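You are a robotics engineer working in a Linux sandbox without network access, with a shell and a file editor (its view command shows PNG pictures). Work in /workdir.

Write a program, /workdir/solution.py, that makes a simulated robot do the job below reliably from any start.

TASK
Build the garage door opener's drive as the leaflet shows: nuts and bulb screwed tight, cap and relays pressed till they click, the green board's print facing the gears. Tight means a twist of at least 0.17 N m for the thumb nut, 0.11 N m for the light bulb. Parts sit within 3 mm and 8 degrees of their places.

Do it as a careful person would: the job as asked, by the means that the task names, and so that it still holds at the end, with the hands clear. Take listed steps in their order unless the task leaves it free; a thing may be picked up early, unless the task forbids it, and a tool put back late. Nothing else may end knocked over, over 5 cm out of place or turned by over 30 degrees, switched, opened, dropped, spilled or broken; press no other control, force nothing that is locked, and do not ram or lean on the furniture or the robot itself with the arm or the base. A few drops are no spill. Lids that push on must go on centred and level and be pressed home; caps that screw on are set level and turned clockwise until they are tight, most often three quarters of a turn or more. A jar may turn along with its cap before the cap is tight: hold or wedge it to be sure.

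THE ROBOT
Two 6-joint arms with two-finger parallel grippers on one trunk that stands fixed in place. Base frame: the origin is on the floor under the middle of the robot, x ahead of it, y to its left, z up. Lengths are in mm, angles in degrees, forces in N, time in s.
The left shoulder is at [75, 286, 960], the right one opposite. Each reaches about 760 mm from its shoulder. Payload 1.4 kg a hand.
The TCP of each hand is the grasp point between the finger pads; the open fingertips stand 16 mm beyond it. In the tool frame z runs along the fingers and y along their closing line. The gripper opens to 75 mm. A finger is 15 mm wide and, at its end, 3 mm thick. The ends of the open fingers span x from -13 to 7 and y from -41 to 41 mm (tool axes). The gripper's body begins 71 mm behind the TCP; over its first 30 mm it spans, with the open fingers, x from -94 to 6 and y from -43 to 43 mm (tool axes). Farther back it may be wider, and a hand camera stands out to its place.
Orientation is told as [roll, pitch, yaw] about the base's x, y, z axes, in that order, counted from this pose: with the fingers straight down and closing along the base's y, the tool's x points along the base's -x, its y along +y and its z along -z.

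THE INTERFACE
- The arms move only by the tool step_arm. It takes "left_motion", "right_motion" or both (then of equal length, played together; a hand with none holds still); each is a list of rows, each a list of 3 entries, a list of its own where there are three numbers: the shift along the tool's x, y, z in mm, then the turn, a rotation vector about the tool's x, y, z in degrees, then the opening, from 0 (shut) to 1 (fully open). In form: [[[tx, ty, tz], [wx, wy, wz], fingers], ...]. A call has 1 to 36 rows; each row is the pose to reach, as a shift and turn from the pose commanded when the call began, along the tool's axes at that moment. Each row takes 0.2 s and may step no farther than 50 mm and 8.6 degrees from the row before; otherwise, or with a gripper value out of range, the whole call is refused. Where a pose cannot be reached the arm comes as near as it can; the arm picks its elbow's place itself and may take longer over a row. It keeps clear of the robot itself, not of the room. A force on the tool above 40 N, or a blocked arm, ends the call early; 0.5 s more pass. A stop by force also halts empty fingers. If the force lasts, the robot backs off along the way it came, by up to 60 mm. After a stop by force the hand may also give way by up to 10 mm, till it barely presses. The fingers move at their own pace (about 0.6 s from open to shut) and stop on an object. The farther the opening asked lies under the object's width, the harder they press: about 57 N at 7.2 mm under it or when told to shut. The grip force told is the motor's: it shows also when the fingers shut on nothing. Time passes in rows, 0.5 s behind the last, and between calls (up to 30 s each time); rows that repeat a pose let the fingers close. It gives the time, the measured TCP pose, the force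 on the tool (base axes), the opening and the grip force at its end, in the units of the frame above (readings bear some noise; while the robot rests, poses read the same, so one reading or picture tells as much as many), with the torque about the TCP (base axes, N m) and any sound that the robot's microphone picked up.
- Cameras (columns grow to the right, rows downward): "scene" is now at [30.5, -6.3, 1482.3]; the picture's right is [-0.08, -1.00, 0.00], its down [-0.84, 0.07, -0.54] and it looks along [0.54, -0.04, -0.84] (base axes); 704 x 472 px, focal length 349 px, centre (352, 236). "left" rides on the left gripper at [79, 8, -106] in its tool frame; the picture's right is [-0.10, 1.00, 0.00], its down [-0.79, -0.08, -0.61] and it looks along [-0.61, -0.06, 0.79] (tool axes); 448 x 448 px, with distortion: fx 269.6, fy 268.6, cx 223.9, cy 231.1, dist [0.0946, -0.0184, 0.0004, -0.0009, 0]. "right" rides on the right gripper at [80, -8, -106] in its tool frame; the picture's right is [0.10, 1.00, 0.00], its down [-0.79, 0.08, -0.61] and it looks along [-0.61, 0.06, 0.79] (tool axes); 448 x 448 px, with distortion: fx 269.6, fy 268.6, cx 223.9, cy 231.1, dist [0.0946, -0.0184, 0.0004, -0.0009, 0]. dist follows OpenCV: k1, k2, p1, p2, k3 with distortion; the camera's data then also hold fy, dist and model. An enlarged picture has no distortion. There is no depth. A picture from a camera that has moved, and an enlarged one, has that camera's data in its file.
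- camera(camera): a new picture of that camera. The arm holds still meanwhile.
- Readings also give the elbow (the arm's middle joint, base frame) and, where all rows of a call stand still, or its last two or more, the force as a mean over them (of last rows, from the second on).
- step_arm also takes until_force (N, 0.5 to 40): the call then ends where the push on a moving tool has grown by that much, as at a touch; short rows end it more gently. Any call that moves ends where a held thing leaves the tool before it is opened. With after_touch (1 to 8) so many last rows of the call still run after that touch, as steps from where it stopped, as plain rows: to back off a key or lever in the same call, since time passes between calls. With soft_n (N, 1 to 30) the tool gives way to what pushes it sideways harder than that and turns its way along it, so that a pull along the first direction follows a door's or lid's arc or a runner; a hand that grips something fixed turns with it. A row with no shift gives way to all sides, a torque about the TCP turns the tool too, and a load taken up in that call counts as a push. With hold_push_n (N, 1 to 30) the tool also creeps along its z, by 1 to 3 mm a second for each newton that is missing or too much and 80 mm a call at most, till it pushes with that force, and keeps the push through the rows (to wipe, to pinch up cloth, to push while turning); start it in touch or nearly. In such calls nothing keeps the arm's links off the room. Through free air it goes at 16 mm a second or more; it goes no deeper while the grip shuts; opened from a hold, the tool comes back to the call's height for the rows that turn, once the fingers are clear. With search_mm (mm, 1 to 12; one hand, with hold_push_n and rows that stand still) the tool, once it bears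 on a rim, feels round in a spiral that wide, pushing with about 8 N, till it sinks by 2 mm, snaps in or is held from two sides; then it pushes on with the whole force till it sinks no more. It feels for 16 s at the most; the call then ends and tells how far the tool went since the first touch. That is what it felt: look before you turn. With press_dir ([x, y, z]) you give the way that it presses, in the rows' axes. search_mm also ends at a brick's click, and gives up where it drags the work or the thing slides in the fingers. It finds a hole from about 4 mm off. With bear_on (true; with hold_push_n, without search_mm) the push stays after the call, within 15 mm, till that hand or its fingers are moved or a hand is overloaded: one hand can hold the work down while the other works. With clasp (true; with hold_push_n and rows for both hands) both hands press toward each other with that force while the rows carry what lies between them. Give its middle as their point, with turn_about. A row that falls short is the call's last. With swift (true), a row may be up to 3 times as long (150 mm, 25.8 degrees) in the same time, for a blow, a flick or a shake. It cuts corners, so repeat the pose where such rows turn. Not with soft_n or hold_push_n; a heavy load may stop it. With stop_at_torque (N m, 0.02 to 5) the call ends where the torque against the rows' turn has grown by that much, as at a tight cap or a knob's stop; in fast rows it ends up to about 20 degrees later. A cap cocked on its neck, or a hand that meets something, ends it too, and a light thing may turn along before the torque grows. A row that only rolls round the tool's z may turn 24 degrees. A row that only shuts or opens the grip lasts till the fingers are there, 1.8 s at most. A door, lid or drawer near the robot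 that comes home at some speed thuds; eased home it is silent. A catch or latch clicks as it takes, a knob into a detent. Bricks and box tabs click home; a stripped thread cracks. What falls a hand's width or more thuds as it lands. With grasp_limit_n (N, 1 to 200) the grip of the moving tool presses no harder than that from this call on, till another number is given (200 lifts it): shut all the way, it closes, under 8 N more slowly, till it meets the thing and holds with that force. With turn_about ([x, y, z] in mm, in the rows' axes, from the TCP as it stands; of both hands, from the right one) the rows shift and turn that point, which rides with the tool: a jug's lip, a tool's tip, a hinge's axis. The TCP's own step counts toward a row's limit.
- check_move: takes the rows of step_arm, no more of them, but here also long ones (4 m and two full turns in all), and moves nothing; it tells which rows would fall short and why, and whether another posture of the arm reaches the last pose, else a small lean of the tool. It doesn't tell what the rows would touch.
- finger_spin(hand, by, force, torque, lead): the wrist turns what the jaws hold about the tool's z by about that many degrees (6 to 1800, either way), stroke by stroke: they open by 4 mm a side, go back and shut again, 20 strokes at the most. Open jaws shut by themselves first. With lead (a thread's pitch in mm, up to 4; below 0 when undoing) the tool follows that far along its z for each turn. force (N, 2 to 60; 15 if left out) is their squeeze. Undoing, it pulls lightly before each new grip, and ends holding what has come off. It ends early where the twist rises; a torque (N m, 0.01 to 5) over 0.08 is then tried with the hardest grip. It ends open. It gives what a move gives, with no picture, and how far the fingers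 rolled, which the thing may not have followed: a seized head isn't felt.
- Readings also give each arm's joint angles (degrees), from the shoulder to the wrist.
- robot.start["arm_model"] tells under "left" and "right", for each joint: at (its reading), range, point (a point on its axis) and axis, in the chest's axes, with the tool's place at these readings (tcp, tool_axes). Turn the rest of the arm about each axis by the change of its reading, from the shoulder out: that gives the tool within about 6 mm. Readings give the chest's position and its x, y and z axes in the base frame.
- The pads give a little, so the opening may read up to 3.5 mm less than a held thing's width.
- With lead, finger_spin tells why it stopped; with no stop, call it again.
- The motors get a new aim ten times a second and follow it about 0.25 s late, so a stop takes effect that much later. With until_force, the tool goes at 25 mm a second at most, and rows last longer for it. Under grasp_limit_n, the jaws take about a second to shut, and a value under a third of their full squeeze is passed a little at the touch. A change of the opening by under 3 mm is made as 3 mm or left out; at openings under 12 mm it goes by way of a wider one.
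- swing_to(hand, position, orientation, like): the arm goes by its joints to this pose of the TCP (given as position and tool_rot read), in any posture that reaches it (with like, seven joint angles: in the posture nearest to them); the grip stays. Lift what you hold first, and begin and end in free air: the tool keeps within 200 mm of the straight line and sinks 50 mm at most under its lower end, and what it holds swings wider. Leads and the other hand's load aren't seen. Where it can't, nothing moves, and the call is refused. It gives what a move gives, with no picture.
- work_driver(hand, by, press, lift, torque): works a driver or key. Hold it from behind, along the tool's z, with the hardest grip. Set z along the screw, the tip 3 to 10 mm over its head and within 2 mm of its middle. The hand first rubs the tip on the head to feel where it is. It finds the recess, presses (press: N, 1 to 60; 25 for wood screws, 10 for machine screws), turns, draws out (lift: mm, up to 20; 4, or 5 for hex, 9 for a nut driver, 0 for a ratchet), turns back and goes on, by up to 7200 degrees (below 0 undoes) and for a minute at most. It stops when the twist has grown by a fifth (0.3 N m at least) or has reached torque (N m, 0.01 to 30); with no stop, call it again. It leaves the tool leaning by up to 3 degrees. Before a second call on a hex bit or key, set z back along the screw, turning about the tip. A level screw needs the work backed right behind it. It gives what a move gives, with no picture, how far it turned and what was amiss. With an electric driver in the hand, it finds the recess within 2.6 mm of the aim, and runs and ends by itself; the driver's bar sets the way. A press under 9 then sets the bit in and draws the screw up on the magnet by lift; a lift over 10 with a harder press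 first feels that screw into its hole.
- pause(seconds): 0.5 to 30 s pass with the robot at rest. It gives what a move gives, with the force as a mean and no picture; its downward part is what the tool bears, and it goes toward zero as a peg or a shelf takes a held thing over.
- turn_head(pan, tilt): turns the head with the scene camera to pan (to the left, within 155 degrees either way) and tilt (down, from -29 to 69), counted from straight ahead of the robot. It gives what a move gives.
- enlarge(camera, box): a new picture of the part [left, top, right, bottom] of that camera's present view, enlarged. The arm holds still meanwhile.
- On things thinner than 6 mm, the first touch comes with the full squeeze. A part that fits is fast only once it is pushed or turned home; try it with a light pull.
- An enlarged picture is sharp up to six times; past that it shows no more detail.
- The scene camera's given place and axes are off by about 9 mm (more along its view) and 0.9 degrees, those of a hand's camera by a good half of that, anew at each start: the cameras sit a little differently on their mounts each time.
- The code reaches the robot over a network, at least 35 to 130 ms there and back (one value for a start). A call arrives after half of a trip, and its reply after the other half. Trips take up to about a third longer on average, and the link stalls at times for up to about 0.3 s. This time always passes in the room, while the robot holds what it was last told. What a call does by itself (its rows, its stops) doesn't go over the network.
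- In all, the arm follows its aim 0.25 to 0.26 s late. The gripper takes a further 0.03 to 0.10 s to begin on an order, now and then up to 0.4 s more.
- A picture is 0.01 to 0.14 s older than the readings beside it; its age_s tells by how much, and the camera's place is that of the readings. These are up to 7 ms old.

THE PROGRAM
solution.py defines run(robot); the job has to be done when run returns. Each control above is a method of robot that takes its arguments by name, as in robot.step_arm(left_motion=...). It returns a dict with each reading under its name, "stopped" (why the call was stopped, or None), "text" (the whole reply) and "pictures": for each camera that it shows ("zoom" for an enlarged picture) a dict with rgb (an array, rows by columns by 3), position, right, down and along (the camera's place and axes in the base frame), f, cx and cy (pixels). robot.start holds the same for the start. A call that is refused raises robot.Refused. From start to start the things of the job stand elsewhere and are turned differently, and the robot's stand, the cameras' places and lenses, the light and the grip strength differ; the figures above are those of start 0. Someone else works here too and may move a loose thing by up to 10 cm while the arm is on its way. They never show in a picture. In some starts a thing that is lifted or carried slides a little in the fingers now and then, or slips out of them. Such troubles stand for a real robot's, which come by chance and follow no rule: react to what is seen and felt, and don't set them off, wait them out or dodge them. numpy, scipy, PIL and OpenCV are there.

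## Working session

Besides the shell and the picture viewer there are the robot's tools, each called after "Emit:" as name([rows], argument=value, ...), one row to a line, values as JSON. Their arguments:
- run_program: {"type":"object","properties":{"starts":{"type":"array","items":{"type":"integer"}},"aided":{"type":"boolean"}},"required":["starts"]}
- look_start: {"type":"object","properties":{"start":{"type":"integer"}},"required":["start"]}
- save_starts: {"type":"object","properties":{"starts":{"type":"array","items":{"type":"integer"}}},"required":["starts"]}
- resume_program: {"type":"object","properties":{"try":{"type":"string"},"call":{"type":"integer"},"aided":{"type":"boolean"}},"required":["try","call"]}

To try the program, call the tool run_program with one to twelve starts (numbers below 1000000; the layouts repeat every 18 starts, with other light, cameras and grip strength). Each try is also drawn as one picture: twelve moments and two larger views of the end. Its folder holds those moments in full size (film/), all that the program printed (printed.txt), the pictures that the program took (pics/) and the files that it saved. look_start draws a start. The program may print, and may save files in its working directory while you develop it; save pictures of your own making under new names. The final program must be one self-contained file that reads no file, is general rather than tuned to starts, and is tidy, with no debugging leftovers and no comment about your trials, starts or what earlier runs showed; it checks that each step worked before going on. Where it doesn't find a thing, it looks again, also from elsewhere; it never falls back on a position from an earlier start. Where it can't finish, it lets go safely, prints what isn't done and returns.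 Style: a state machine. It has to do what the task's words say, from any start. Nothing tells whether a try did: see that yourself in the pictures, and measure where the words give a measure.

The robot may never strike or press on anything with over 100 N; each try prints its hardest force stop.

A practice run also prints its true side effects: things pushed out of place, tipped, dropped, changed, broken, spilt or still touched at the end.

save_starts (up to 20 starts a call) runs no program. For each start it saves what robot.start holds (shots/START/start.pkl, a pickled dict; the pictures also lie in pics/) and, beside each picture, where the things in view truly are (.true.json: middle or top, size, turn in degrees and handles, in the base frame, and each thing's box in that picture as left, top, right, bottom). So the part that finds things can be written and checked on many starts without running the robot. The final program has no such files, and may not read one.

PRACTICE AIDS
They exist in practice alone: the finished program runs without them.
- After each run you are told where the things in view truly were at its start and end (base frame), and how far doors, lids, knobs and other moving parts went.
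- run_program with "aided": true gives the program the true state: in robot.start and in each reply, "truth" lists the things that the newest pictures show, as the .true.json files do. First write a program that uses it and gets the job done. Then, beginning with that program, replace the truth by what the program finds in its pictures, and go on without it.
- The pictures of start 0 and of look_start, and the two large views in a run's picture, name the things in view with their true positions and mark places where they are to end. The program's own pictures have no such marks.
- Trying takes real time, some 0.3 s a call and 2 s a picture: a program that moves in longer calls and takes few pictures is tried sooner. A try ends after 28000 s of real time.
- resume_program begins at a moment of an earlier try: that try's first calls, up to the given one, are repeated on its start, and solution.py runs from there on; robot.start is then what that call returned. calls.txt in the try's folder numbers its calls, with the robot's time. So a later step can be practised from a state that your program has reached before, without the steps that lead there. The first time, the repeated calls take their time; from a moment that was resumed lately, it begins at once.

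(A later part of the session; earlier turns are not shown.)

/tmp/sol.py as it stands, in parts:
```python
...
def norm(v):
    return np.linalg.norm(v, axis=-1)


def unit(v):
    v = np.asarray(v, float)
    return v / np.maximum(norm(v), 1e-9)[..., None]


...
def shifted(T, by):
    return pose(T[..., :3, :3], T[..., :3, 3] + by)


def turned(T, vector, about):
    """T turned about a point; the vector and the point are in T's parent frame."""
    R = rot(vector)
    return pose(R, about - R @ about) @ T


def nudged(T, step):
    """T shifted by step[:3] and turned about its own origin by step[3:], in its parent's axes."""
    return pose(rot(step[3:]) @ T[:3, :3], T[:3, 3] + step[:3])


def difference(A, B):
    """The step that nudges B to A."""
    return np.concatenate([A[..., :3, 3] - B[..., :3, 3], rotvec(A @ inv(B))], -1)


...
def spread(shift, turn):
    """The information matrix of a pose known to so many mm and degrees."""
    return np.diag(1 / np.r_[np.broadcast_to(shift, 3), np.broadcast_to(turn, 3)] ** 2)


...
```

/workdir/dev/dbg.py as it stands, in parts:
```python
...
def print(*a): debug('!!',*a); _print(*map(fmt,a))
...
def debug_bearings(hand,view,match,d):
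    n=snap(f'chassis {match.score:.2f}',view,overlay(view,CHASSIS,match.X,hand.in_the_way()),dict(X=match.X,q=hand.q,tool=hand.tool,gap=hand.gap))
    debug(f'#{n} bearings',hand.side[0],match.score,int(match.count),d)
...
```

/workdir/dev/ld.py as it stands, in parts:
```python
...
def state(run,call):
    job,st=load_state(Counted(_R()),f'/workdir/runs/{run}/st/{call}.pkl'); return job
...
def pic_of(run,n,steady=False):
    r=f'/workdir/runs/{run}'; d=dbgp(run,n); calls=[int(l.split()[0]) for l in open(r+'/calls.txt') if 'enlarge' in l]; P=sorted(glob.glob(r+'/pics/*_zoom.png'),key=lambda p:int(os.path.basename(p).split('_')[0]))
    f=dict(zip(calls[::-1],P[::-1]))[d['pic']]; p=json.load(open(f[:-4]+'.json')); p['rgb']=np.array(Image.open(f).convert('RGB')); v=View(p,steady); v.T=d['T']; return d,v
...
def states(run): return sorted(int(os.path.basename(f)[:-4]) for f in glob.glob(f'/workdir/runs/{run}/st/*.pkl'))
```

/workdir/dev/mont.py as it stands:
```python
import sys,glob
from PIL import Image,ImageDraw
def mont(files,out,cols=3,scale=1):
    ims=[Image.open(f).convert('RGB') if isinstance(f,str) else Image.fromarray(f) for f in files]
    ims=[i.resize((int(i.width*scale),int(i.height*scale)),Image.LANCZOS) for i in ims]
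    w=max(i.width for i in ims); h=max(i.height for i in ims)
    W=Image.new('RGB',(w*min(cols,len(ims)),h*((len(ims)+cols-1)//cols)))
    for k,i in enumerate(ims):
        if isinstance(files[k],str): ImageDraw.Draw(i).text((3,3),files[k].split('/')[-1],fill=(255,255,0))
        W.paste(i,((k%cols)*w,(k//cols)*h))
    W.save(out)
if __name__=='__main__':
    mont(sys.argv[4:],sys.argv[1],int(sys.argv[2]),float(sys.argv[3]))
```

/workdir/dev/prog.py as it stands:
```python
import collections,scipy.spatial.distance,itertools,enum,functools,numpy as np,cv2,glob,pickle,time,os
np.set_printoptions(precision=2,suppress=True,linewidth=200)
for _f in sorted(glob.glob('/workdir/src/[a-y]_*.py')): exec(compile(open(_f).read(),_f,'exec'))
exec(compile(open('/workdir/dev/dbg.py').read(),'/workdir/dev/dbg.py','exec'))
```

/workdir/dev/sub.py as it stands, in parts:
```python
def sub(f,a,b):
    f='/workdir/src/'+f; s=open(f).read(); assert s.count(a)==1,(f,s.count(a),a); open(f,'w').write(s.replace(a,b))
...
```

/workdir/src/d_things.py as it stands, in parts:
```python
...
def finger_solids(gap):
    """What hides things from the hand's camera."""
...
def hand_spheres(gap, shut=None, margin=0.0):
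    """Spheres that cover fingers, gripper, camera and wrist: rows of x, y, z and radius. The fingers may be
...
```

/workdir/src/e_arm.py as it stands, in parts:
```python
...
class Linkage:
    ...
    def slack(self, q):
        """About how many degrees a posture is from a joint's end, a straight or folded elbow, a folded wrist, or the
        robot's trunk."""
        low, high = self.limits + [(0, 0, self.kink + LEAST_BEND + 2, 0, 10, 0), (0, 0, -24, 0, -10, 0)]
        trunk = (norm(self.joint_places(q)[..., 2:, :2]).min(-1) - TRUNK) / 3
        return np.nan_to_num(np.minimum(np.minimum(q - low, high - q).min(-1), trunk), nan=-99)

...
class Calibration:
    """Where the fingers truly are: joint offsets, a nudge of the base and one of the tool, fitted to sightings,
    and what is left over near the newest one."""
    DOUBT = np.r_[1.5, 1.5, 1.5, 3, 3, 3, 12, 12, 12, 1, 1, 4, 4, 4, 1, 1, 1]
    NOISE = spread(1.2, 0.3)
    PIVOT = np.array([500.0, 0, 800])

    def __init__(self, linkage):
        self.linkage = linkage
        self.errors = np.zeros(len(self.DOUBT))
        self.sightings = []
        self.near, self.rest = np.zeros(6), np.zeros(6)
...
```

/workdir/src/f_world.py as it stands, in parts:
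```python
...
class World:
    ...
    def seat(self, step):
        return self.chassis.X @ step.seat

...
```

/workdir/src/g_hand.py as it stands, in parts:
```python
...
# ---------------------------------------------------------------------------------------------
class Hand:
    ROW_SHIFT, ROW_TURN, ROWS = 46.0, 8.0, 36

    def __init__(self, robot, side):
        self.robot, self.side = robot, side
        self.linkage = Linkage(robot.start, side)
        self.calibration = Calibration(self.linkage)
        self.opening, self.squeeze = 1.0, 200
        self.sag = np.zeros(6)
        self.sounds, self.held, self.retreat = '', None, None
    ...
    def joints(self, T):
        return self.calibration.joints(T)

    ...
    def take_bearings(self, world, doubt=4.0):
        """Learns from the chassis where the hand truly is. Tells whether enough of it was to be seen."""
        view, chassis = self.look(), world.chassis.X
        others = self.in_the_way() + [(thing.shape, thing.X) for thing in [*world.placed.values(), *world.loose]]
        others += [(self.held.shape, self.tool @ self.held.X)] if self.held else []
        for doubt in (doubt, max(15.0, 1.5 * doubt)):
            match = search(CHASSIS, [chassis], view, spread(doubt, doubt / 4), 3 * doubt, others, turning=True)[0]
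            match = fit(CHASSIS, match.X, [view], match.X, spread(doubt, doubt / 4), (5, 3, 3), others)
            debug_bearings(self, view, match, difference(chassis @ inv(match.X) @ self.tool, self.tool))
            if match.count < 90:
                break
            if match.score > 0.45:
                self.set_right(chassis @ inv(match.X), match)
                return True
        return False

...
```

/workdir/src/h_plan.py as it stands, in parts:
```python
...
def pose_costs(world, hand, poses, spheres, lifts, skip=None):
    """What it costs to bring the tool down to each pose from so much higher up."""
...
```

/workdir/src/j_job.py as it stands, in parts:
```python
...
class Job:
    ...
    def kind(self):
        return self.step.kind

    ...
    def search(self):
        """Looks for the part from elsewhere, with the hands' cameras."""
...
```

```bash
cd /workdir/dev; cat > bst.py <<'E'
import glob,re,numpy as np,collections
R=[]
for f in glob.glob('/workdir/runs/021_*/log.txt')+glob.glob('/workdir/runs/017_*/log.txt'):
    if '_start45' in f or '_start37' in f: continue
    st=''
    for l in open(f):
        if l[0]!=' ': st=l.split(' t=')[0]
        m=re.search(r'#(\d+) bearings (.) ([\d.]+) (\d+) \[(.*)\]',l)
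        if m and not st.startswith('CALIB'): R.append((float(m[3]),int(m[4]),np.linalg.norm(np.array(m[5].split(),float)[:3]),np.linalg.norm(np.array(m[5].split(),float)[3:]),f.split('/')[-2],m[1],st))
A=np.array([r[:4] for r in R]); print(len(A))
for lo,hi in ((0,.3),(.3,.45),(.45,.5),(.5,.55),(.55,.6),(.6,.7),(.7,1)):
    for c0,c1 in ((0,90),(90,200),(200,500),(500,2000)):
        k=(A[:,0]>=lo)&(A[:,0]<hi)&(A[:,1]>=c0)&(A[:,1]<c1)
        if k.any(): print(lo,hi,c0,c1,k.sum(),np.percentile(A[k,2],(50,90,100)).round(1),np.percentile(A[k,3],(50,90,100)).round(1))
for r in R:
    if r[0]>.45 and r[1]>=90 and (r[2]>8 or r[3]>3.5): print(r[0],r[1],round(r[2],1),round(r[3],1),*r[4:])
E
python bst.py; sed -n 140,340p ../src/f_world.py
```

```text
1370
0 0.3 90 200 2 [15.1 23.4 25.5] [3.4 4.8 5.2]
0.3 0.45 0 90 7 [ 5.3 11.9 12.7] [1.6 2.5 3.3]
0.3 0.45 90 200 3 [17.1 18.3 18.6] [5.4 8.  8.6]
0.3 0.45 200 500 3 [18.4 27.  29.2] [6.9 8.  8.2]
0.45 0.5 0 90 1 [6.3 6.3 6.3] [2.4 2.4 2.4]
0.45 0.5 90 200 2 [13.2 13.7 13.9] [8.1 8.8 8.9]
0.5 0.55 0 90 9 [ 7.  10.8 14.4] [2.4 3.4 3.7]
0.5 0.55 500 2000 1 [13.1 13.1 13.1] [2.9 2.9 2.9]
0.55 0.6 0 90 8 [4.  8.  9.3] [1.5 3.2 3.6]
0.55 0.6 90 200 3 [2.5 3.2 3.4] [0.6 1.2 1.3]
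0.55 0.6 200 500 2 [1.2 1.7 1.8] [0.8 1.  1. ]
0.6 0.7 0 90 29 [ 3.1  7.4 15.3] [1.1 2.4 5.9]
0.6 0.7 90 200 46 [2.3 5.3 6.7] [1.  1.7 2.4]
0.6 0.7 200 500 177 [1.4 2.9 5.2] [0.3 0.9 2.2]
0.6 0.7 500 2000 77 [1.5 3.  3.5] [0.3 0.8 1.5]
0.7 1 0 90 83 [3.1 6.5 8.7] [1.  2.4 4.1]
0.7 1 90 200 87 [1.4 2.8 5.3] [0.4 1.2 2.4]
0.7 1 200 500 366 [1.2 2.5 4.3] [0.2 0.6 1.8]
0.7 1 500 2000 464 [1.2 2.4 4.4] [0.2 0.4 2. ]
0.52 604 13.1 2.9 021_start42 155 STUDY upper bushing
0.46 192 13.9 7.3 017_start22 226 SCREW bulb
            for thing in (self.chassis, *self.placed.values()):
                thing.X = move @ thing.X

    def moved(self, X):
        """How far the chassis, if it is seen at X, has moved."""
        return norm(difference(levelled(X, self.table), self.chassis.X) * (1, 1, 1, 2, 2, 2))

    def level_on(self, X):
        """Sets the camera's pose right, given that the chassis, seen at X, stands level."""
        self.table = X[2, 3]
        self.chassis = Thing(CHASSIS, levelled(X, self.table))
        self.correction = self.chassis.X @ inv(X) @ self.correction

    def find_leaflet(self):
        view = self.look(np.array([(680, -380, self.table), (680, 380, self.table), (950, 0, self.table + 290)]))
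        poses = [pose(turns(2, yaw) @ LEAFLET_LEAN, (700, y, self.table)) for yaw in (-94, -88, -82) for y in (-90, 0, 90)]
        stiffness = spread((40, 40, 3), (3, 3, 5))
        match = polished(LEAFLET, search(LEAFLET, poses, view, stiffness, 70)[0], view, stiffness, 10 * AROUND)
        self.leaflet = Thing(LEAFLET, match.X) if match.score > 0.4 else None

    def find_tray(self, side, view):
        whole = tray_shape(side)
        outward = EY if side == 'left' else -EY
        poses = [pose(turns(2, yaw), self.chassis.X[:3, 3] + ahead * EX + aside * outward)
                 for yaw in np.arange(-99, -80, 3) for ahead in (-45, 45) for aside in (260, 350)]
        others, stiffness = [(CHASSIS, self.chassis.X)], spread((20, 20, 0.5), (0.05, 0.05, 3))
        match = search(whole, poses, view, stiffness, 55 * view.scale(poses[0][:3, 3]), others)[0]
        view = self.look(apply(match.X, list(itertools.product((-125, 125), (-135, 135), (0, 30)))))
        match = search(whole, [match.X], view, stiffness, 15, others)[0]
        match = polished(whole, match, view, stiffness, 6 * AROUND, others)
        match = fit(whole, match.X, [view], match.X, spread((5, 5, 2), (0.1, 0.1, 1)), (3, 3), others)
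        if match.score > 0.3:
            X = levelled(match.X, match.X[2, 3])
            self.trays[side] = Thing(tray_shape(side, holders=False), X)
            self.holders[side] = Thing(tray_shape(side, slab=False), X)
        return match.score > 0.3

    def bulky(self, view, mask):
        """Those patches of a mask that are far larger than any part."""
        size = int(70 * view.scale_on_level(self.table))
        discs = [cv2.getStructuringElement(cv2.MORPH_ELLIPSE, (size + more, size + more)) for more in (0, size // 6)]
        closed = cv2.morphologyEx(np.uint8(mask), cv2.MORPH_CLOSE, np.ones((3, 3)))
        return cv2.dilate(cv2.erode(closed, discs[0]), discs[1]) > 0

    def find_clutter(self):
        """Takes each bulky, coloured thing beside the trays for a heap to keep clear of."""
        view = self.look_over((300, -800), (700, 800))
        colours, ground = view.colours(), view.on_level(view.pixels(), self.table)
        mask = colours['red'] | colours['green'] | ((view.tones()[..., :2] - self.wood).sum(2) < -0.75)
        mask = cv2.morphologyEx(np.uint8(mask & ~self.covered(view)), cv2.MORPH_CLOSE, np.ones((5, 5)))
        mask &= (ground[..., 0] > 280) & (ground[..., 0] < 850)
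        labels = cv2.connectedComponents(cv2.morphologyEx(mask, cv2.MORPH_OPEN, np.ones((7, 7))))[1]
        for label in set(labels[self.bulky(view, mask)]) - {0}:
            low, high = np.percentile(ground[labels == label][:, :2], (0.5, 99.5), 0)
            heap = Shape(20)
            for inset, height in (((0, 45), 70), ((45, 0), 70), (28, 160)):
                heap.box((*low + inset, 0), (*high - inset, height), 0)
            self.clutter.append(Thing(heap, pose(at=self.table * EZ)))

    def find_fixtures(self):
        overview = self.look_over(*self.BENCH)
        self.wood = overview.wood = np.median(overview.tones()[..., :2], (0, 1))
        X = self.find_chassis(overview)
        if X is None:
            return False
        self.level_on(X)
        self.find_leaflet()
        self.trays, self.holders, self.clutter = {}, {}, []
        self.find_clutter()
        return all([self.find_tray(side, self.look_over(*zone)) for side, zone in self.ZONES.items()])

    # The loose parts

    def rested(self, kind, X, eye):
        """The pose slid along the line of sight until the part rests on something."""
        ray = unit(apply(X, kind.middle) - eye)
        slides = np.outer(np.arange(-60, 90, 0.75), ray)
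        points = (apply(X, kind.skin) + slides[:, None]).reshape(-1, 3)
        gap = points[:, 2] - self.table
        for thing in (self.chassis, *self.trays.values()):
            gap = np.minimum(gap, thing.distance(points, 1))
        return shifted(X, slides[np.argmax(gap.reshape(len(slides), -1).min(1) < 0)])

    def review(self, afresh):
        """Looks the bench over, notes what has changed, and forgets the parts that lay there."""
        before, self.views = self.views, [self.look_over(*zone) for zone in self.ZONES.values()]
        changes = []
        for side, old, new in zip(self.ZONES, before, self.views):
            change = new.tones() - old.tones()
            change = cv2.medianBlur(np.uint8(norm(change - np.median(change, (0, 1))) > 0.13), 3)
            changes.append((new, change))
            for thing in list(self.loose):
                inside = new.silhouette(thing.shape, thing.X) > 0
                if inside.any() and change[inside].mean() > 0.3:
                    debug('gone', thing.kind.name, change[inside].mean())
                    self.loose.remove(thing)
            tray, still = self.trays[side], spread((20, 20, 0.01), (0.01, 0.01, 5))
            then, now = (fit(tray.shape, tray.X, [view], tray.X, still) for view in (old, new))
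            if now.score < 0.7 * then.score or norm(difference(now.X, then.X)) > 1.5:
                debug('tray moved', side, now.score, then.score, difference(now.X, then.X))
                self.find_tray(side, new)
        self.changes = changes if afresh else self.changes + changes

    def forget(self, part):
        """Drops a part that was not as it seemed, and trusts such a sighting less from now on."""
        self.mistakes.append((part.kind, part.middle))
        self.loose.remove(part)

    def changed(self, view):
        """Where a picture shows places that have looked different of late."""
        ground = view.on_level(view.pixels(), self.table + 20)
        return sum((old.sample(change, ground) for old, change in self.changes), 0 * view.free) > 0

    def covered(self, view, kind=None):
        """Where a picture shows the leaflet, clutter, a known part, or the bare chassis unless the kind stands out on it."""
        things = set(self.things()) - {self.chassis, *self.trays.values(), *self.holders.values()}
        known = sum((view.silhouette(thing.shape, thing.X, 2) for thing in things), 0 * view.free) > 0
        if kind and kind.colour not in GREYS:
            return known
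        return known | (view.silhouette(CHASSIS, self.chassis.X, 2) > 0) & ~self.changed(view)

    def bare_wood(self, view):
        """The hue of the bare bench in a picture."""
        ground = view.on_level(view.pixels(), self.table)
        bare = (abs(ground[..., 0] - 520) < 260) & (abs(ground[..., 1]) < 650) & (view.free > 0)
        bare &= sum(view.silhouette(thing.shape, thing.X, 6) for thing in self.things()) == 0
        return np.median(view.tones()[bare, :2], 0) if bare.sum() > 500 else self.wood

    @staticmethod
    def judge(kind, match, view, colour, covered):
        """How well a fit agrees with the picture's edges and colours."""
        inside = view.silhouette(kind.shape, match.X)
        rim = cv2.dilate(inside, np.ones((9, 9), np.uint8)) > cv2.dilate(inside, np.ones((3, 3), np.uint8))
        inside, colour = inside > 0, colour if kind.colour not in GREYS else colour & ~covered
        if not (inside.any() and rim.any()):
            return 0.0
        return match.score + 0.5 * (min(colour[inside].mean(), 0.8) - colour[rim].mean()) - 0.2 * covered[inside].mean()

    def identify(self, kind, view, middle):
        """The best pose for a part of this kind that shows near a point, and its merit."""
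        others, eye, covered = self.in_the_way(view, middle), view.T[:3, 3], self.covered(view, kind)
        colour = view.colours()[kind.colour]
        reach = (8 + 0.4 * max(kind.height, kind.width)) * view.scale(middle)
        found = []
        for orientations, tilt, bonus in ((kind.rests, 0.1, 0.07), (kind.leans, 8, 0)):
            poses = [self.rested(kind, kind.at(R, middle), eye) for R in orientations]
            for match in kind.sightings(poses, view, spread(6, (tilt, tilt, 10)), reach, others):
                found.append((self.judge(kind, match, view, colour, covered) + bonus, match.X))
        merit, X = max(found, key=lambda entry: entry[0])
        X = self.rested(kind, max(kind.ways(X), key=lambda way: way[2, 2]), eye)
        for seat in [self.seat(step) for step in STEPS if step.kind is kind and step not in self.placed]:
            if norm(np.subtract(*view.project(apply(np.array([X, seat]), [kind.middle])[:, 0]))) < 8 * view.scale(middle):
                X = kind.at(X[:3, :3], apply(seat, kind.middle))
        mistaken = sum(other is kind and norm(at - apply(X, kind.middle)) < 15 for other, at in self.mistakes)
        return merit - 0.2 * mistaken, X

    def unexplained(self, view):
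        """Masks of the colours and of the changes on the bench, without whatever is far larger than a part."""
        masks = dict(view.colours(), changed=self.changed(view))
        ground = view.on_level(view.pixels(), self.table + 20)[..., :2]
        inside = np.any([np.all((ground > low) & (ground < np.add(high, (60, 0))), 2) for low, high in self.ZONES.values()], 0)
        inside &= ~self.bulky(view, (masks['light'] | masks['dark'] | masks['blue']) & ~masks['changed']) & (view.free > 0)
        return {name: mask & inside for name, mask in masks.items()}

    def seeds(self, kind, views, masks):
        """Points where a part of this kind may be: by a change, by its colour, and tall ones by their edges."""
        by_change, by_colour, by_edges = [], [], []
        for view, mask in zip(views, masks):
            covered, scale = self.covered(view, kind), view.scale_on_level(self.table + 40)
            size = np.sqrt(kind.width * max(kind.height, kind.width / 3)) * scale
            height = self.table + TRAY_TOP + min(kind.height, kind.width) / 2
            for seeds, patch in ((by_change, mask['changed']), (by_colour, mask[kind.colour])):
                seeds += [(density, view.on_level(uv, height)) for density, uv in peaks(patch & ~covered, size, 6)]
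            if kind.height > 60:
                grid = np.array(list(itertools.product(range(335, 770, 90), range(-585, 620, 90), [self.table])))
                poses = pose(at=grid[view.shows(view.project(grid))])
                for score, X in roughly(kind.shape, poses, view, 50 * scale):
                    if covered[view.silhouette(kind.shape, X) > 0].mean() < 0.7:
                        by_edges.append((score, apply(X, kind.middle)))
        by_change, by_colour, by_edges = (
            [point for _, point in sorted(seeds, key=lambda seed: -seed[0])] for seeds in (by_change, by_colour, by_edges))
        return by_colour[:2] + by_change[:3] + by_edges[:2] + by_colour[2:6] + by_edges[2:4]

    def find_parts(self, wanted, views, look_at, least=0.6):
        """Looks for so many parts of each kind in these pictures, and more closely by the given means."""
        masks, close = [self.unexplained(view) for view in views], []
        for kind in KINDS:
            for _ in range(wanted[kind]):
                found = []
                for point in self.seeds(kind, views, masks):
                    view = next((v for v in close if v.shows(v.project(point[None]), 65 * v.scale(point))[0]), None)
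                    if view is None:
                        view = look_at(point, 60)
                        close.append(view)
                    found.append(self.identify(kind, view, point))
                    if found[-1][0] > 0.9:
                        break
                merit, X = max(found, key=lambda entry: entry[0], default=(0, None))
                debug_found(kind, found)
                if merit > least:
                    self.loose.append(Thing(kind.shape, X, kind))
```

```bash
cd /workdir/dev; export OMP_NUM_THREADS=1; cat sub.py; python - <<'E'
from sub import *
sub('g_hand.py','''        for doubt in (doubt, max(15.0, 1.5 * doubt)):
            match = search(CHASSIS, [chassis], view, spread(doubt, doubt / 4), 3 * doubt, others, turning=True)[0]
            match = fit(CHASSIS, match.X, [view], match.X, spread(doubt, doubt / 4), (5, 3, 3), others)
            debug_bearings(self, view, match, difference(chassis @ inv(match.X) @ self.tool, self.tool))
            if match.count < 90:
                break
            if match.score > 0.45:
''','''        for doubt, least in ((doubt, 0.55), (max(12.0, 1.5 * doubt), 0.6)):
            match = chassis_from_near(view, chassis, doubt, others)
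            debug_bearings(self, view, match, difference(chassis @ inv(match.X) @ self.tool, self.tool))
            if match.count < (90 if self.calibration.sightings else 600):
                break
            if match.score > least:
''')
sub('g_hand.py','''class Hand:
''','''def chassis_from_near(view, X, doubt, others):
    """Fits the chassis in the picture of a hand whose place is in doubt by about so many millimetres."""
    eye, stiffness = view.T[:3, 3], spread(doubt, doubt / 4)
    ray = unit(X[:3, 3] - eye)
    tries = itertools.product(range(-3, 4), range(-2, 3)) if doubt > 10 else [(0, 0)]
    poses = [turned(shifted(X, 0.75 * doubt * farther * ray), doubt / 7 * roll * ray, eye) for farther, roll in tries]
    match = search(CHASSIS, poses, view, stiffness, 3.5 * doubt, others, best=5, turning=True)[0]
    return fit(CHASSIS, match.X, [view], match.X, stiffness, (5, 3, 3), others)


class Hand:
''')
sub('e_arm.py','DOUBT = np.r_[1.5, 1.5, 1.5, 3, 3, 3, 12, 12, 12, 1, 1,','DOUBT = np.r_[1.5, 1.5, 1.5, 3, 3, 3, 25, 20, 25, 1.5, 1.5,')
E
cat > wide.py <<'E'
from ld import *
rng=np.random.default_rng(0); bad=0;N=0
for run in ['021_start%d'%s for s in range(36,46)]+['017_start21','017_start35']:
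    out=[]
    for n in (1,3):
        d,v=pic_of(run,n); others=[(finger_solids(d['gap']),d['tool'])]
        m0=chassis_from_near(v,d['X'],20.,others); m0=chassis_from_near(v,m0.X,20.,others)
        for k in range(6):
            move=nudged(d['tool'],rng.normal(size=6)*(22,12,18,3,3,3))@inv(d['tool'])
            for doubt,least in ((20.,.55),(30.,.6)):
                m=chassis_from_near(v,move@m0.X,doubt,others)
                if m.score>least: break
            e=norm(difference(m.X,m0.X)[:3]); out.append(f'{m.score:.2f}'+('' if doubt==20 else '*')+(f'({e:.0f})' if e>2 else ''))
    print(run,*out)
E
python wide.py
```

```text
def sub(f,a,b):
    f='/workdir/src/'+f; s=open(f).read(); assert s.count(a)==1,(f,s.count(a),a); open(f,'w').write(s.replace(a,b))
def between(f,a,b,new):
    f='/workdir/src/'+f; s=open(f).read(); assert s.count(a)==1,(f,s.count(a),a); i=s.index(a); j=s.index(b,i) if b else len(s); open(f,'w').write(s[:i]+new+s[j:])
021_start36 0.72 0.72 0.72 0.72 0.72 0.72 0.72 0.72 0.72 0.72 0.72 0.72
021_start37 0.75 0.75 0.75 0.75 0.75 0.75 0.73 0.73 0.73 0.73 0.73 0.73
021_start38 0.79 0.79 0.79 0.79 0.79 0.79 0.76 0.76 0.76 0.76 0.76 0.76
021_start39 0.76 0.76 0.76 0.76 0.76 0.76 0.76 0.76 0.76 0.76 0.76 0.76
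021_start40 0.77 0.77 0.77 0.77 0.77 0.77 0.76 0.76 0.76 0.76 0.76 0.76
021_start41 0.75 0.75 0.75 0.75 0.75 0.75 0.75 0.75 0.75 0.75 0.75 0.75
021_start42 0.71 0.71 0.71 0.71 0.71 0.71 0.74 0.74 0.74 0.74 0.74 0.74
021_start43 0.78 0.78 0.78 0.78 0.78 0.78 0.76 0.76 0.76 0.76 0.76 0.76
021_start44 0.81 0.81 0.81 0.81 0.81 0.81 0.79 0.79 0.79 0.79 0.79 0.79
021_start45 0.81 0.81 0.82 0.82 0.81 0.81 0.76 0.76 0.76 0.62(3) 0.76 0.76
017_start21 0.79 0.79 0.79 0.79 0.79 0.79 0.78 0.78 0.78 0.78 0.78 0.78
017_start35 0.81 0.81 0.81 0.81 0.81 0.81 0.78 0.78 0.78 0.78 0.78 0.78
```

```bash
cd /workdir; cat src/h_plan.py
```

```text
# ---------------------------------------------------------------------------------------------
# Planning: which hand takes a part how, whether it must change hands, and the ways between
# ---------------------------------------------------------------------------------------------
NEVER = 1e3
HOVER = 65.0          # over a part before it is taken
ABOVE_ENTRY = 22.0    # over the place where a part enters its seat
ROOMY = 20.0          # the clearance wanted on the way
HANDOVER_COST = 12.0


def slack_cost(slack):
    return np.where(slack < 2.5, NEVER, np.maximum(0, 16 - slack) ** 2 / 18)


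def clearance_cost(clearance, least=-2.0):
    return np.where(clearance < least, NEVER, np.maximum(0, 8 - clearance) ** 2 / 8 + 20 * np.maximum(0, 1 - clearance))


def load_spheres(kind, X):
    """Small spheres on the skin of a part whose pose in the hand is X."""
    points = apply(X, kind.skin[::3])
    return np.c_[points, np.ones(len(points))]


class Grips:
    """All the ways to hold a kind of part. G holds the tool's poses in the part's frame, by family and spin.
    A family that comes at the part askew has a square one as its parent, and a move by which the part squares
    itself in the fingers."""
    SKEWS = [(0, 0), (0, -16), (0, 16), (-16, 0), (16, 0)]
    ON_GLOBE = [(0, tilt) for tilt in (0, -12, 12, -24, 24, -36, 36)]

    def __init__(self, kind):
        families = []
        for (azimuth, width, at, cost), lean in itertools.product(kind.grips, [*range(-170, 181, 10), 35, 45]):
            globe, parent = kind is BULB and width > 40, len(families)
            for twist, tilt in self.ON_GLOBE if globe else self.SKEWS[:3 if kind.round else 5 if width > 15 else 1]:
                R = turns(2, azimuth + twist) @ turns(0, tilt) @ aim(0, lean)
                G = pose(R, at * EZ if np.isscalar(at) else at) @ pose(at=-GRIP_POINT)
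                askew = bool(twist or tilt) and not globe
                spheres = hand_spheres(width + 3 + 6 * askew)
                if (kind.shape.distance(apply(G, spheres[:, :3])) - spheres[:, 3]).min() > 0.2:
                    squaring = inv(families[parent][0] if askew else G) @ G
                    families.append((G, width + 4 * askew, cost + 10 * askew + abs(tilt) / 15, lean, parent, squaring))
                elif len(families) == parent:
                    break
        G, self.width, self.cost, self.lean, self.parent, self.squaring = map(np.array, zip(*families))
        self.G, self.square = kind.spins @ G[:, None], self.parent == np.arange(len(G))

    def spheres(self):
        """The half open hand in the part's frame, for each square family and spin: centres and radii."""
        hands = np.array([hand_spheres(width + 7, margin=22) for width in self.width[self.square]])
        return np.array([apply(G, hand[:, :3]) for G, hand in zip(self.G[self.square], hands)]), hands[:, None, :, 3]

    def takeover(self, held, width):
        """By family and spin, the cost of gripping the part beside a hand that has it already."""
        mine, (centres, radii), costs = hand_spheres(width + 3), self.spheres, np.full(self.G.shape[:2], NEVER)
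        gaps = (scipy.spatial.distance.cdist(apply(held, mine[:, :3]), centres.reshape(-1, 3)) - mine[:, 3:]).min(0)
        costs[self.square] = clearance_cost((gaps.reshape(centres.shape[:3]) - radii).min(2), 1.0)
        return costs

    def takeovers(self):
        """All takeovers from one square family to another: both families, the cost, and how the second tool stands
        to the first."""
        parents = np.flatnonzero(self.square)
        costs = np.array([self.takeover(self.G[k, 0], self.width[k]) for k in parents])
        row, second, spin = some = np.nonzero(costs < NEVER)
        return parents[row], second, costs[some], inv(self.G[parents[row], 0]) @ self.G[second, spin]


grips_of = functools.lru_cache(None)(Grips)


def pose_costs(world, hand, poses, spheres, lifts, skip=None):
    """What it costs to bring the tool down to each pose from so much higher up."""
    flat = poses.reshape(-1, 4, 4)
    cost = np.zeros(len(flat))
    for lift in {0, max(lifts)}:
        live = cost < NEVER
        cost[live] = np.maximum(cost[live], slack_cost(hand.linkage.slack(hand.joints(shifted(flat[live], lift * EZ)))))
    clearance = np.full(len(flat), 99.0)
    for lift in lifts:
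        live = (cost < NEVER) & (clearance > -2)
        if live.any():
            clearance[live] = np.minimum(clearance[live], world.clearance(shifted(flat[live], lift * EZ), spheres, skip, 8))
    return (cost + clearance_cost(clearance)).reshape(poses.shape[:-2])


def seating(world, hand, step, G, width):
    """For tool poses in the part's frame: the cost of seating the part so, and how short it is let go. The fingers
    may come nearer to things at the end than on the way down."""
    poses, spheres = (world.seat(step) @ G).reshape(-1, 4, 4), hand_spheres(width + 6, width, margin=5)
    heights = np.array([0, 2, 4, 6, 8, 10, 12, 20, 32, step.clear + ABOVE_ENTRY])
    shorts = heights[:1 if step.click else 5 if step.entry > 12 else 3]
    reach = slack_cost(np.min([hand.linkage.slack(hand.joints(shifted(poses, h * EZ))) for h in heights[[0, -1]]], 0))
    room = np.full((len(heights), len(poses)), 99.0)
    for k in np.roll(np.arange(len(heights)), 1 - len(shorts)):
        live = (reach < NEVER) & (room[len(shorts) - 1:].min(0) > -2)
        if live.any():
            room[k, live] = world.clearance(shifted(poses[live], heights[k] * EZ), spheres, enough=8)
    room = np.minimum.accumulate(room[::-1])[::-1]
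    costs = clearance_cost(room[:len(shorts)]) + 8 * np.maximum(0, 3 - room[2:len(shorts) + 2]) + 1.2 * shorts[:, None]
    lean = np.arccos(np.clip(-G[..., 2, 2], -1, 1)) / DEG
    cost = (reach + costs.min(0)).reshape(lean.shape) + (lean / 35) ** 2 + (G[..., 2, 0] > 0.1) + 8 * (width < 5)
    return cost, shorts[costs.argmin(0)].reshape(lean.shape)


def family_costs(world, hand, step):
    """For each family of grips, the least cost of seating the part with it."""
    grips = grips_of(step.kind)
    costs = np.full(len(grips.G), NEVER)
    for width in set(grips.width):
        some = (grips.width == width) & (abs(grips.lean) <= 80) & grips.square
        if some.any():
            costs[some] = seating(world, hand, step, grips.G[some], width)[0].min(1)
    return costs[grips.parent] + grips.cost


MEETINGS = np.array([pose(aim(bearing, lean, roll), (x, y, 990)) @ pose(at=-GRIP_POINT)
                     for x, y in ((400, 0), (470, 0), (380, 90), (380, -90))
                     for bearing in range(-120, 121, 20) for lean in range(-10, 111, 20) for roll in range(-100, 101, 20)])
Handover = collections.namedtuple('Handover', 'cost giving family G width')


def meetings_of(giver):
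    return MEETINGS[giver.linkage.slack(giver.joints(MEETINGS)) > 8]


def crossings(grips, giver, taker):
    """For each two families, the least cost of a takeover from the first to the second that both arms can make."""
    first, second, costs, across = grips.takeovers
    least = np.full((len(grips.G),) * 2, NEVER)
    for meeting in np.random.default_rng(0).permutation(meetings_of(giver))[:150]:
        some = np.flatnonzero(costs < least[first, second] - 2)
        some = some[taker.linkage.slack(taker.linkage.inverse(meeting @ across[some])) > 9]
        np.minimum.at(least, (first[some], second[some]), costs[some])
    return least[grips.parent]


def plan_handover(kind, giver, taker, held, width, worth):
    """Where the giver, whose pose in the part's frame is held, offers the part, and how the taker grips it.
    The worth of each family of grips is what it costs the taker to go on with it."""
    grips, best = grips_of(kind), Handover(NEVER, *[None] * 4)
    meetings = meetings_of(giver)
    giving = slack_cost(np.minimum(*(giver.linkage.slack(giver.joints(meetings @ pose(at=-back * EZ))) for back in (0, 50))))
    options = grips.takeover(held, width) + worth[:, None]
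    for family, spin in zip(*np.unravel_index(np.argsort(options, None)[:150], options.shape)):
        cost, G = options[family, spin], grips.G[family, spin]
        if cost >= best.cost:
            break
        taking = meetings @ inv(held) @ G
        slack = taker.linkage.slack(taker.joints(taking))
        live = slack > 3
        slack[live] = np.minimum(slack[live], taker.linkage.slack(taker.joints(taking[live] @ pose(at=-HOVER * EZ))))
        costs = cost + giving + slack_cost(slack - 3) + taking[:, 2, 2] + (meetings[:, 2, 2] + 1)
        if costs.min() < best.cost:
            best = Handover(costs.min(), meetings[np.argmin(costs)], family, G, grips.width[family])
    return best


Pick = collections.namedtuple('Pick', 'cost hand family G width gap')
NO_PICK = Pick(NEVER, *[None] * 5)


class Plan:
    """What each hand can do toward one step."""

    def __init__(self, world, hands, step):
        self.world, self.hands, self.step, self.grips = world, hands, step, grips_of(step.kind)
        self.seating = {hand: family_costs(world, hand, step) for hand in hands}
        self.failures = {hand: np.zeros(len(self.grips.G)) for hand in hands}

    def other(self, hand):
        return self.hands[self.hands[0] is hand]

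    def count_try(self, hand, family, count=1):
        """Makes grips like this one dearer."""
        grips = self.grips
        self.failures[hand] += count * ((abs(grips.lean - grips.lean[family]) < 15) & (grips.width == grips.width[family]))

    def worth(self):
        """By hand and family, the cost of getting the part seated, changing hands as often as need be."""
        worth, crossing = self.seating, {hand: crossings(self.grips, hand, self.other(hand)) for hand in self.hands}
        for _ in range(6):
            onward = {hand: (crossing[hand] + worth[self.other(hand)]).min(1) + HANDOVER_COST for hand in self.hands}
            worth = {hand: np.minimum(self.seating[hand], self.grips.cost + onward[hand]) for hand in self.hands}
        return worth

    def handover(self, giver, held, width):
        taker = self.other(giver)
        return plan_handover(self.step.kind, giver, taker, held, width, self.worth[taker] + 4 * self.failures[taker])

    def picks(self, hand, thing, near):
        """For each family, the best way for this hand to take the part; where room is short, with the fingers
        opened less, or less far down."""
        grips, best = self.grips, {}
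        for width, (room, back, cost) in itertools.product(set(grips.width), ((14, 0, 0), (8, 0, 1.5), (6, 3, 6))):
            families, gap = np.flatnonzero(grips.width == width), min(max(width + room, 16), FULLY_OPEN)
            G = grips.G[families] @ pose(at=-back * EZ)
            poses = thing.X @ G
            costs = pose_costs(self.world, hand, poses, hand_spheres(gap), (0, 25, HOVER), thing) + cost
            costs += (np.arccos(np.clip(-poses[..., 2, 2], -1, 1)) / DEG / 45) ** 2 + 4 * self.failures[hand][families, None]
            costs += 0 if near is None else norm(difference(poses, near)[..., 3:]) / 15
            for family, row, ways in zip(families, costs, G):
                if row.min() < best.get(family, NO_PICK).cost:
                    best[family] = Pick(row.min(), hand, family, ways[np.argmin(row)], width, gap)
        return list(best.values())

    def pick(self, thing, hands, near=None):
        """The best way to take a part, all told. If a tool pose is given, grips that lie near it are preferred."""
        options = [option for hand in hands for option in self.picks(hand, thing, near)]
        direct = [option._replace(cost=option.cost + self.seating[option.hand][option.family]) for option in options]
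        best = min(direct + [NO_PICK], key=lambda option: option.cost)
        if best.cost > HANDOVER_COST + 6:
            for option in sorted(options, key=lambda option: option.cost + self.worth[option.hand][option.family])[:10]:
                cost = option.cost + self.grips.cost[option.family] + HANDOVER_COST
                if cost < best.cost:
                    cost += self.handover(option.hand, option.G, option.width).cost
                    best = min(best, option._replace(cost=cost), key=lambda option: option.cost)
        return best


def viewpoint(world, hand, thing, earlier):
    """The cost and the tool's pose of a close look at a part's side and face, unlike the earlier views."""
    kind, middle = thing.kind, thing.middle
    outward, size = heading(middle - hand.linkage.base), max(kind.height, kind.width)
    turn, lean, far = np.array(list(itertools.product(range(-90, 91, 15), range(0, 61, 10), (0, 30, 70)))).T
    poses = pose(aim(outward + turn, lean), middle) @ pose(at=-np.outer(45 + size / 2 + far, EZ) - 42 * EX)
    eyes = (poses @ hand.mount)[:, :3, 3]
    costs = pose_costs(world, hand, poses, hand_spheres(FULLY_OPEN) + (0, 0, 0, 8), (0, 20)) + far / 25 + abs(turn) / 90
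    costs += 25 * (abs(unit(eyes - middle) @ thing.X[:3, :3] @ kind.face) - 0.7) ** 2
    for view in earlier:
        costs += np.maximum(0, 40 - angle(eyes - middle, view.T[:3, 3] - middle)) / 3
    skin, others = apply(thing.X, kind.skin[::4]), world.things(thing)
    others = [(other.shape, inv(other.X)) for other in others if other.distance(middle[None], 0)[0] < 120]
    best = np.argsort(costs)[:60]
    for k in best:
        hidden = [shape.hides(apply(back, skin), apply(back, eyes[k]), -1.0) for shape, back in others]
        costs[k] += 12 * np.any(hidden, 0).mean()
    k = best[np.argmin(costs[best])]
    return costs[k], poses[k]


def lookouts(world, hands):
    """Hands with tool poses from which their cameras overlook the trays and the chassis, from several sides."""
    lean, far = np.array(list(itertools.product(range(0, 51, 10), (190, 160, 130)))).T
    spheres = hand_spheres(FULLY_OPEN) + (0, 0, 0, ROOMY)
    for turns_tried, hand in itertools.product(((-45, 45), (0,)), hands):
        for thing, turn in itertools.product((world.trays[hand.side], world.chassis), turns_tried):
            R = aim(heading(thing.middle - hand.linkage.base) + turn, lean)
            poses = pose(R, thing.X[:3, 3]) @ pose(at=np.outer(far, (0.33, 0, -0.94)) - 50 * EX)
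            costs = pose_costs(world, hand, poses, spheres, (0,)) + lean / 10 - far / 30
            if costs.min() < NEVER / 2:
                yield hand, poses[np.argmin(costs)]


def resting_place(world, hand):
    """The tool's pose that puts the held part down on a free spot of a tray, as steadily as can be."""
    kind = hand.held.kind
    grid = [(x, y, TRAY_TOP) for x in range(-75, 76, 25) for y in range(-75, 76, 25)]
    spots = np.concatenate([apply(tray.X, grid) for tray in world.trays.values()])
    rings = [np.c_[radius * AROUND + 6 * EZ, np.zeros(8)] for radius in range(5, 66, 10)]
    room = np.cumprod([world.clearance(pose(at=spots), ring) > 5 for ring in rings], 0).sum(0)
    crowding = 3 * np.maximum(0, max(kind.width, kind.height) / 20 + 3 - room) + abs(norm(spots - hand.linkage.base) - 480) / 30
    R = aim(*np.array(list(itertools.product(range(-90, 91, 30), range(-30, 81, 5), range(-45, 46, 15)))).T)
    X = pose(R) @ hand.held.X
    ups = np.concatenate([(rest @ kind.spins[:, :3, :3])[:, 2] for rest in kind.rests])
    unsteady = np.arccos(np.minimum((X[:, 2, :3] @ ups.T).max(1), 1)) / DEG / 2 + 2 * (R[:, 2, 2] - X[:, 2, 2])
    foot = np.c_[apply(X, kind.middle[None])[:, 0, :2], apply(X, kind.skin)[..., 2].min(1)]
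    best = np.argsort(crowding)[:4]
    poses = pose(R, spots[best, None] - foot)
    costs = pose_costs(world, hand, poses, hand_spheres(hand.gap + 10), (1, HOVER)) + unsteady + crowding[best, None]
    if costs.min() >= NEVER:
        raise Trouble('there is no place to put the part down')
    return poses.reshape(-1, 4, 4)[np.argmin(costs)]


Stroke = collections.namedtuple('Stroke', 'cost hand G width angles')


def plan_stroke(world, hands, step):
    """The hand and grip with which a part can be turned farthest, and the part's angles through a stroke."""
    grips, best = grips_of(step.kind), Stroke(NEVER, *[None] * 4)
    width, pitch = grips.width[0], 360 / len(step.kind.spins)
    families = np.flatnonzero(grips.square & (grips.width == width) & (grips.cost < 2) & (abs(grips.lean) <= 60))
    for hand in hands:
        poses = shifted(world.seat(step), EZ) @ grips.G[families]
        free = pose_costs(world, hand, poses, hand_spheres(width + 11), (0, step.rest + ABOVE_ENTRY)) < 4
        for family, row in zip(families, free):
            for first in np.flatnonzero(row & ~np.roll(row, 1)):
                count = min(np.argmin(np.roll(row, -first)), 10)
                cost = grips.cost[family] + abs(grips.lean[family]) / 12 - count
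                if count > 2 and cost < best.cost:
                    best = Stroke(cost, hand, grips.G[family, 0], width, pitch * (first + np.linspace(count - 1, 0, 2 * count)))
    if best.cost >= NEVER:
        raise Trouble('no hand can turn the part')
    return best


def plan_push(world, hands, part):
    """The hand and the tool's pose that have the shut fingers' tips on top of a part."""
    R = aim(*np.array(list(itertools.product(range(-90, 91, 15), range(0, 41, 5)))).T)
    poses = pose(R, part.middle + part.kind.middle) @ pose(at=-FINGERTIP)
    costs = np.array([pose_costs(world, hand, poses, hand_spheres(0, margin=10), (0, ABOVE_ENTRY), part) for hand in hands])
    costs += 20 * R[:, 2, 2]
    side, best = np.unravel_index(np.argmin(costs), costs.shape)
    if costs[side, best] > NEVER / 2:
        raise Trouble('no hand can press the part')
    return hands[side], poses[best]


def route(world, hand, T, bystander):
    """Postures that take the hand, and what it holds, up, across and down to a pose, clear of everything."""
    spheres = np.r_[hand.spheres(), load_spheres(hand.held.kind, hand.held.X)] if hand.held else hand.spheres()
    theirs = bystander.spheres()

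    def room(path):
        poses = hand.calibration.tool(path)
        points = apply(poses, spheres[:, :3]).reshape(-1, 3)
        gaps = (scipy.spatial.distance.cdist(points, apply(bystander.tool, theirs[:, :3])) - theirs[:, 3]).min(1)
        return min(world.clearance(poses, spheres, enough=ROOMY).min(), (gaps - np.tile(spheres[:, 3], len(poses))).min(), ROOMY)

    def climbs(end):
        """Ways up from one end, leaning out where the arm is short. One is roomy if it is no tighter than that end."""
        inward, foot = unit((hand.linkage.base - end[:3, 3]) * (1, 1, 0)), hand.joints(end[None])
        yield 0, ROOMY, foot
        for rise in (20, 45, 90, 150):
            top = shifted(end, np.clip(world.table + 120 + rise - end[2, 3], rise / 5, rise) * EZ)
            tops = np.array([nudged(top, k * np.r_[7 * inward, 2.5 * cross(EZ, inward)]) for k in range(18)])
            path = hand.line(tops[np.argmax(hand.linkage.slack(hand.joints(tops)) > 0)], end)
            if hand.linkage.slack(path[-1]) > 0 and np.isfinite(path).all():
                yield rise, ROOMY if room(path) > room(foot) - 2 else room(path), np.r_[foot, path]

    if not np.isfinite(hand.joints(T)).all():
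        raise Trouble(f'the {hand.side} arm cannot reach that far')
    best, best_room = None, 4.0
    for up, down in sorted(itertools.product(climbs(hand.tool), climbs(T)), key=lambda ways: ways[0][0] + ways[1][0]):
        if min(up[1], down[1]) > best_room:
            across = np.linspace(up[2][-1], down[2][-1], 60)
            least = min(up[1], down[1], room(across))
            if least > best_room:
                best, best_room = np.r_[up[2], across, down[2][::-1]], least
    if best is None:
        raise Trouble(f'the {hand.side} hand finds no free way')
    return best
```

```bash
cd /workdir/dev; export OMP_NUM_THREADS=1; grep -h "screwing" ../runs/021_start*/log.txt ../runs/017_start25/log.txt | awk '{print $2,$3,$4,$5}' | uniq | tr '\n' ';'; cat > stk.py <<'E'
from ld import *
run='021_start43'; job=state(run,states(run)[-1]); w=job.world; step=job.step
grips=grips_of(step.kind); width=grips.width[0]; print(set(grips.width),width,len(step.kind.spins),w.seat(step)[:3,3],w.chassis.X[:3,3])
families = np.flatnonzero(grips.square & (grips.width == width) & (grips.cost < 2) & (abs(grips.lean) <= 60))
for hand in job.hands:
    poses = shifted(w.seat(step), EZ) @ grips.G[families]
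    c=pose_costs(w, hand, poses, hand_spheres(width + 11), (0, step.rest + ABOVE_ENTRY))
    sl=hand.linkage.slack(hand.joints(poses))
    for f,row,s,P in zip(families,c,sl,poses):
        if row.min()<NEVER: print(hand.side,grips.lean[f],grips.cost[f].round(1),' '.join('%2d'%min(x,99) for x in row),'|',' '.join('%d'%x for x in s[row<NEVER]))
E
python stk.py; grep -n "BULB" ../src/d_things.py
```

```text
left [135.0 45.0] 30.00;right [210.0 90.0] 35.00;left [120.0 75.0] 40.00;left [120.0 0.0] 35.00;right [195.0 60.0] 40.00;left [90.0 45.0] 35.00;left [120.0 0.0] 30.00;right [180.0 60.0] 40.00;left [105.0 30.0] 35.00;left [480.0 345.0] 10.00;left [465.0 330.0] 10.00;left [150.0 15.0] 30.00;right [180.0 75.0] 30.00;right [165.0 30.0] 10.00;right [135.0 105.0] 35.00;left [120.0 0.0] 45.00;right [195.0 105.0] 30.00;right [195.0 60.0] 10.00;left [120.0 0.0] 30.00;right [150.0 15.0] 10.00;left [105.0 30.0] 35.00;left [375.0 240.0] 0.00;right [165.0 120.0] 35.00;{np.float64(26.4), np.float64(45.0)} 45.0 24 [597.01 -45.29 754.15] [ 495.85 -102.3   737.75]
left 50 0.0 99 99 99 99 39  1 99  2  8 99 99 99 99 99 99 99 99 99 99 99 99 99 99 99 | 22 29 25 12
left 45 0.0 99 99 99 99  9  0 25  1 99 99 99 99 99 99 99 99 99 99 99 99 99 99 99 99 | 10 18 20 14
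right 40 0.0 99 99 99 99 99 99 99  0  0 19 99  4  0 99 99 99 99 99 99 99 99 99 99 99 | 19 29 34 30 20
right 50 0.0 99 99 99 99 99 99 99  2  5 99 99 99 99  0 99 99 99 99 99 99 99 99 99 99 | 35 46 18
right 60 0.0 99 99 99 99 99 99 99 99 99 99 99 99 99  3 99 99 99 99 99 99 99 99 99 99 | 29
right 35 0.0 99 99 99 99 99 99 99 99  0  0  5  0 99 99 99 99 99 99 99 99 99 99 99 99 | 18 23 23 19
right 45 0.0 99 99 99 99 99 99 99  0  0 46 99 99 99  7 99 99 99 99 99 99 99 99 99 99 | 28 38 43 9
266:BULB = Kind(
269:KINDS = [PLATE, BOARD, RELAY, CAP, LIMIT_GEAR, BUSHING, DRIVE_GEAR, BULB, CAPACITOR, SPACER, SPROCKET, SHAFT, NUT]
283:NUT_THREAD, BULB_THREAD = Thread(1.25, 0.17, 44), Thread(3.6, 0.11, 14)
301:    Step('bulb', BULB, SOCKET, 16.4, 18.8, rest=9.5, thread=BULB_THREAD, hidden=True),
```

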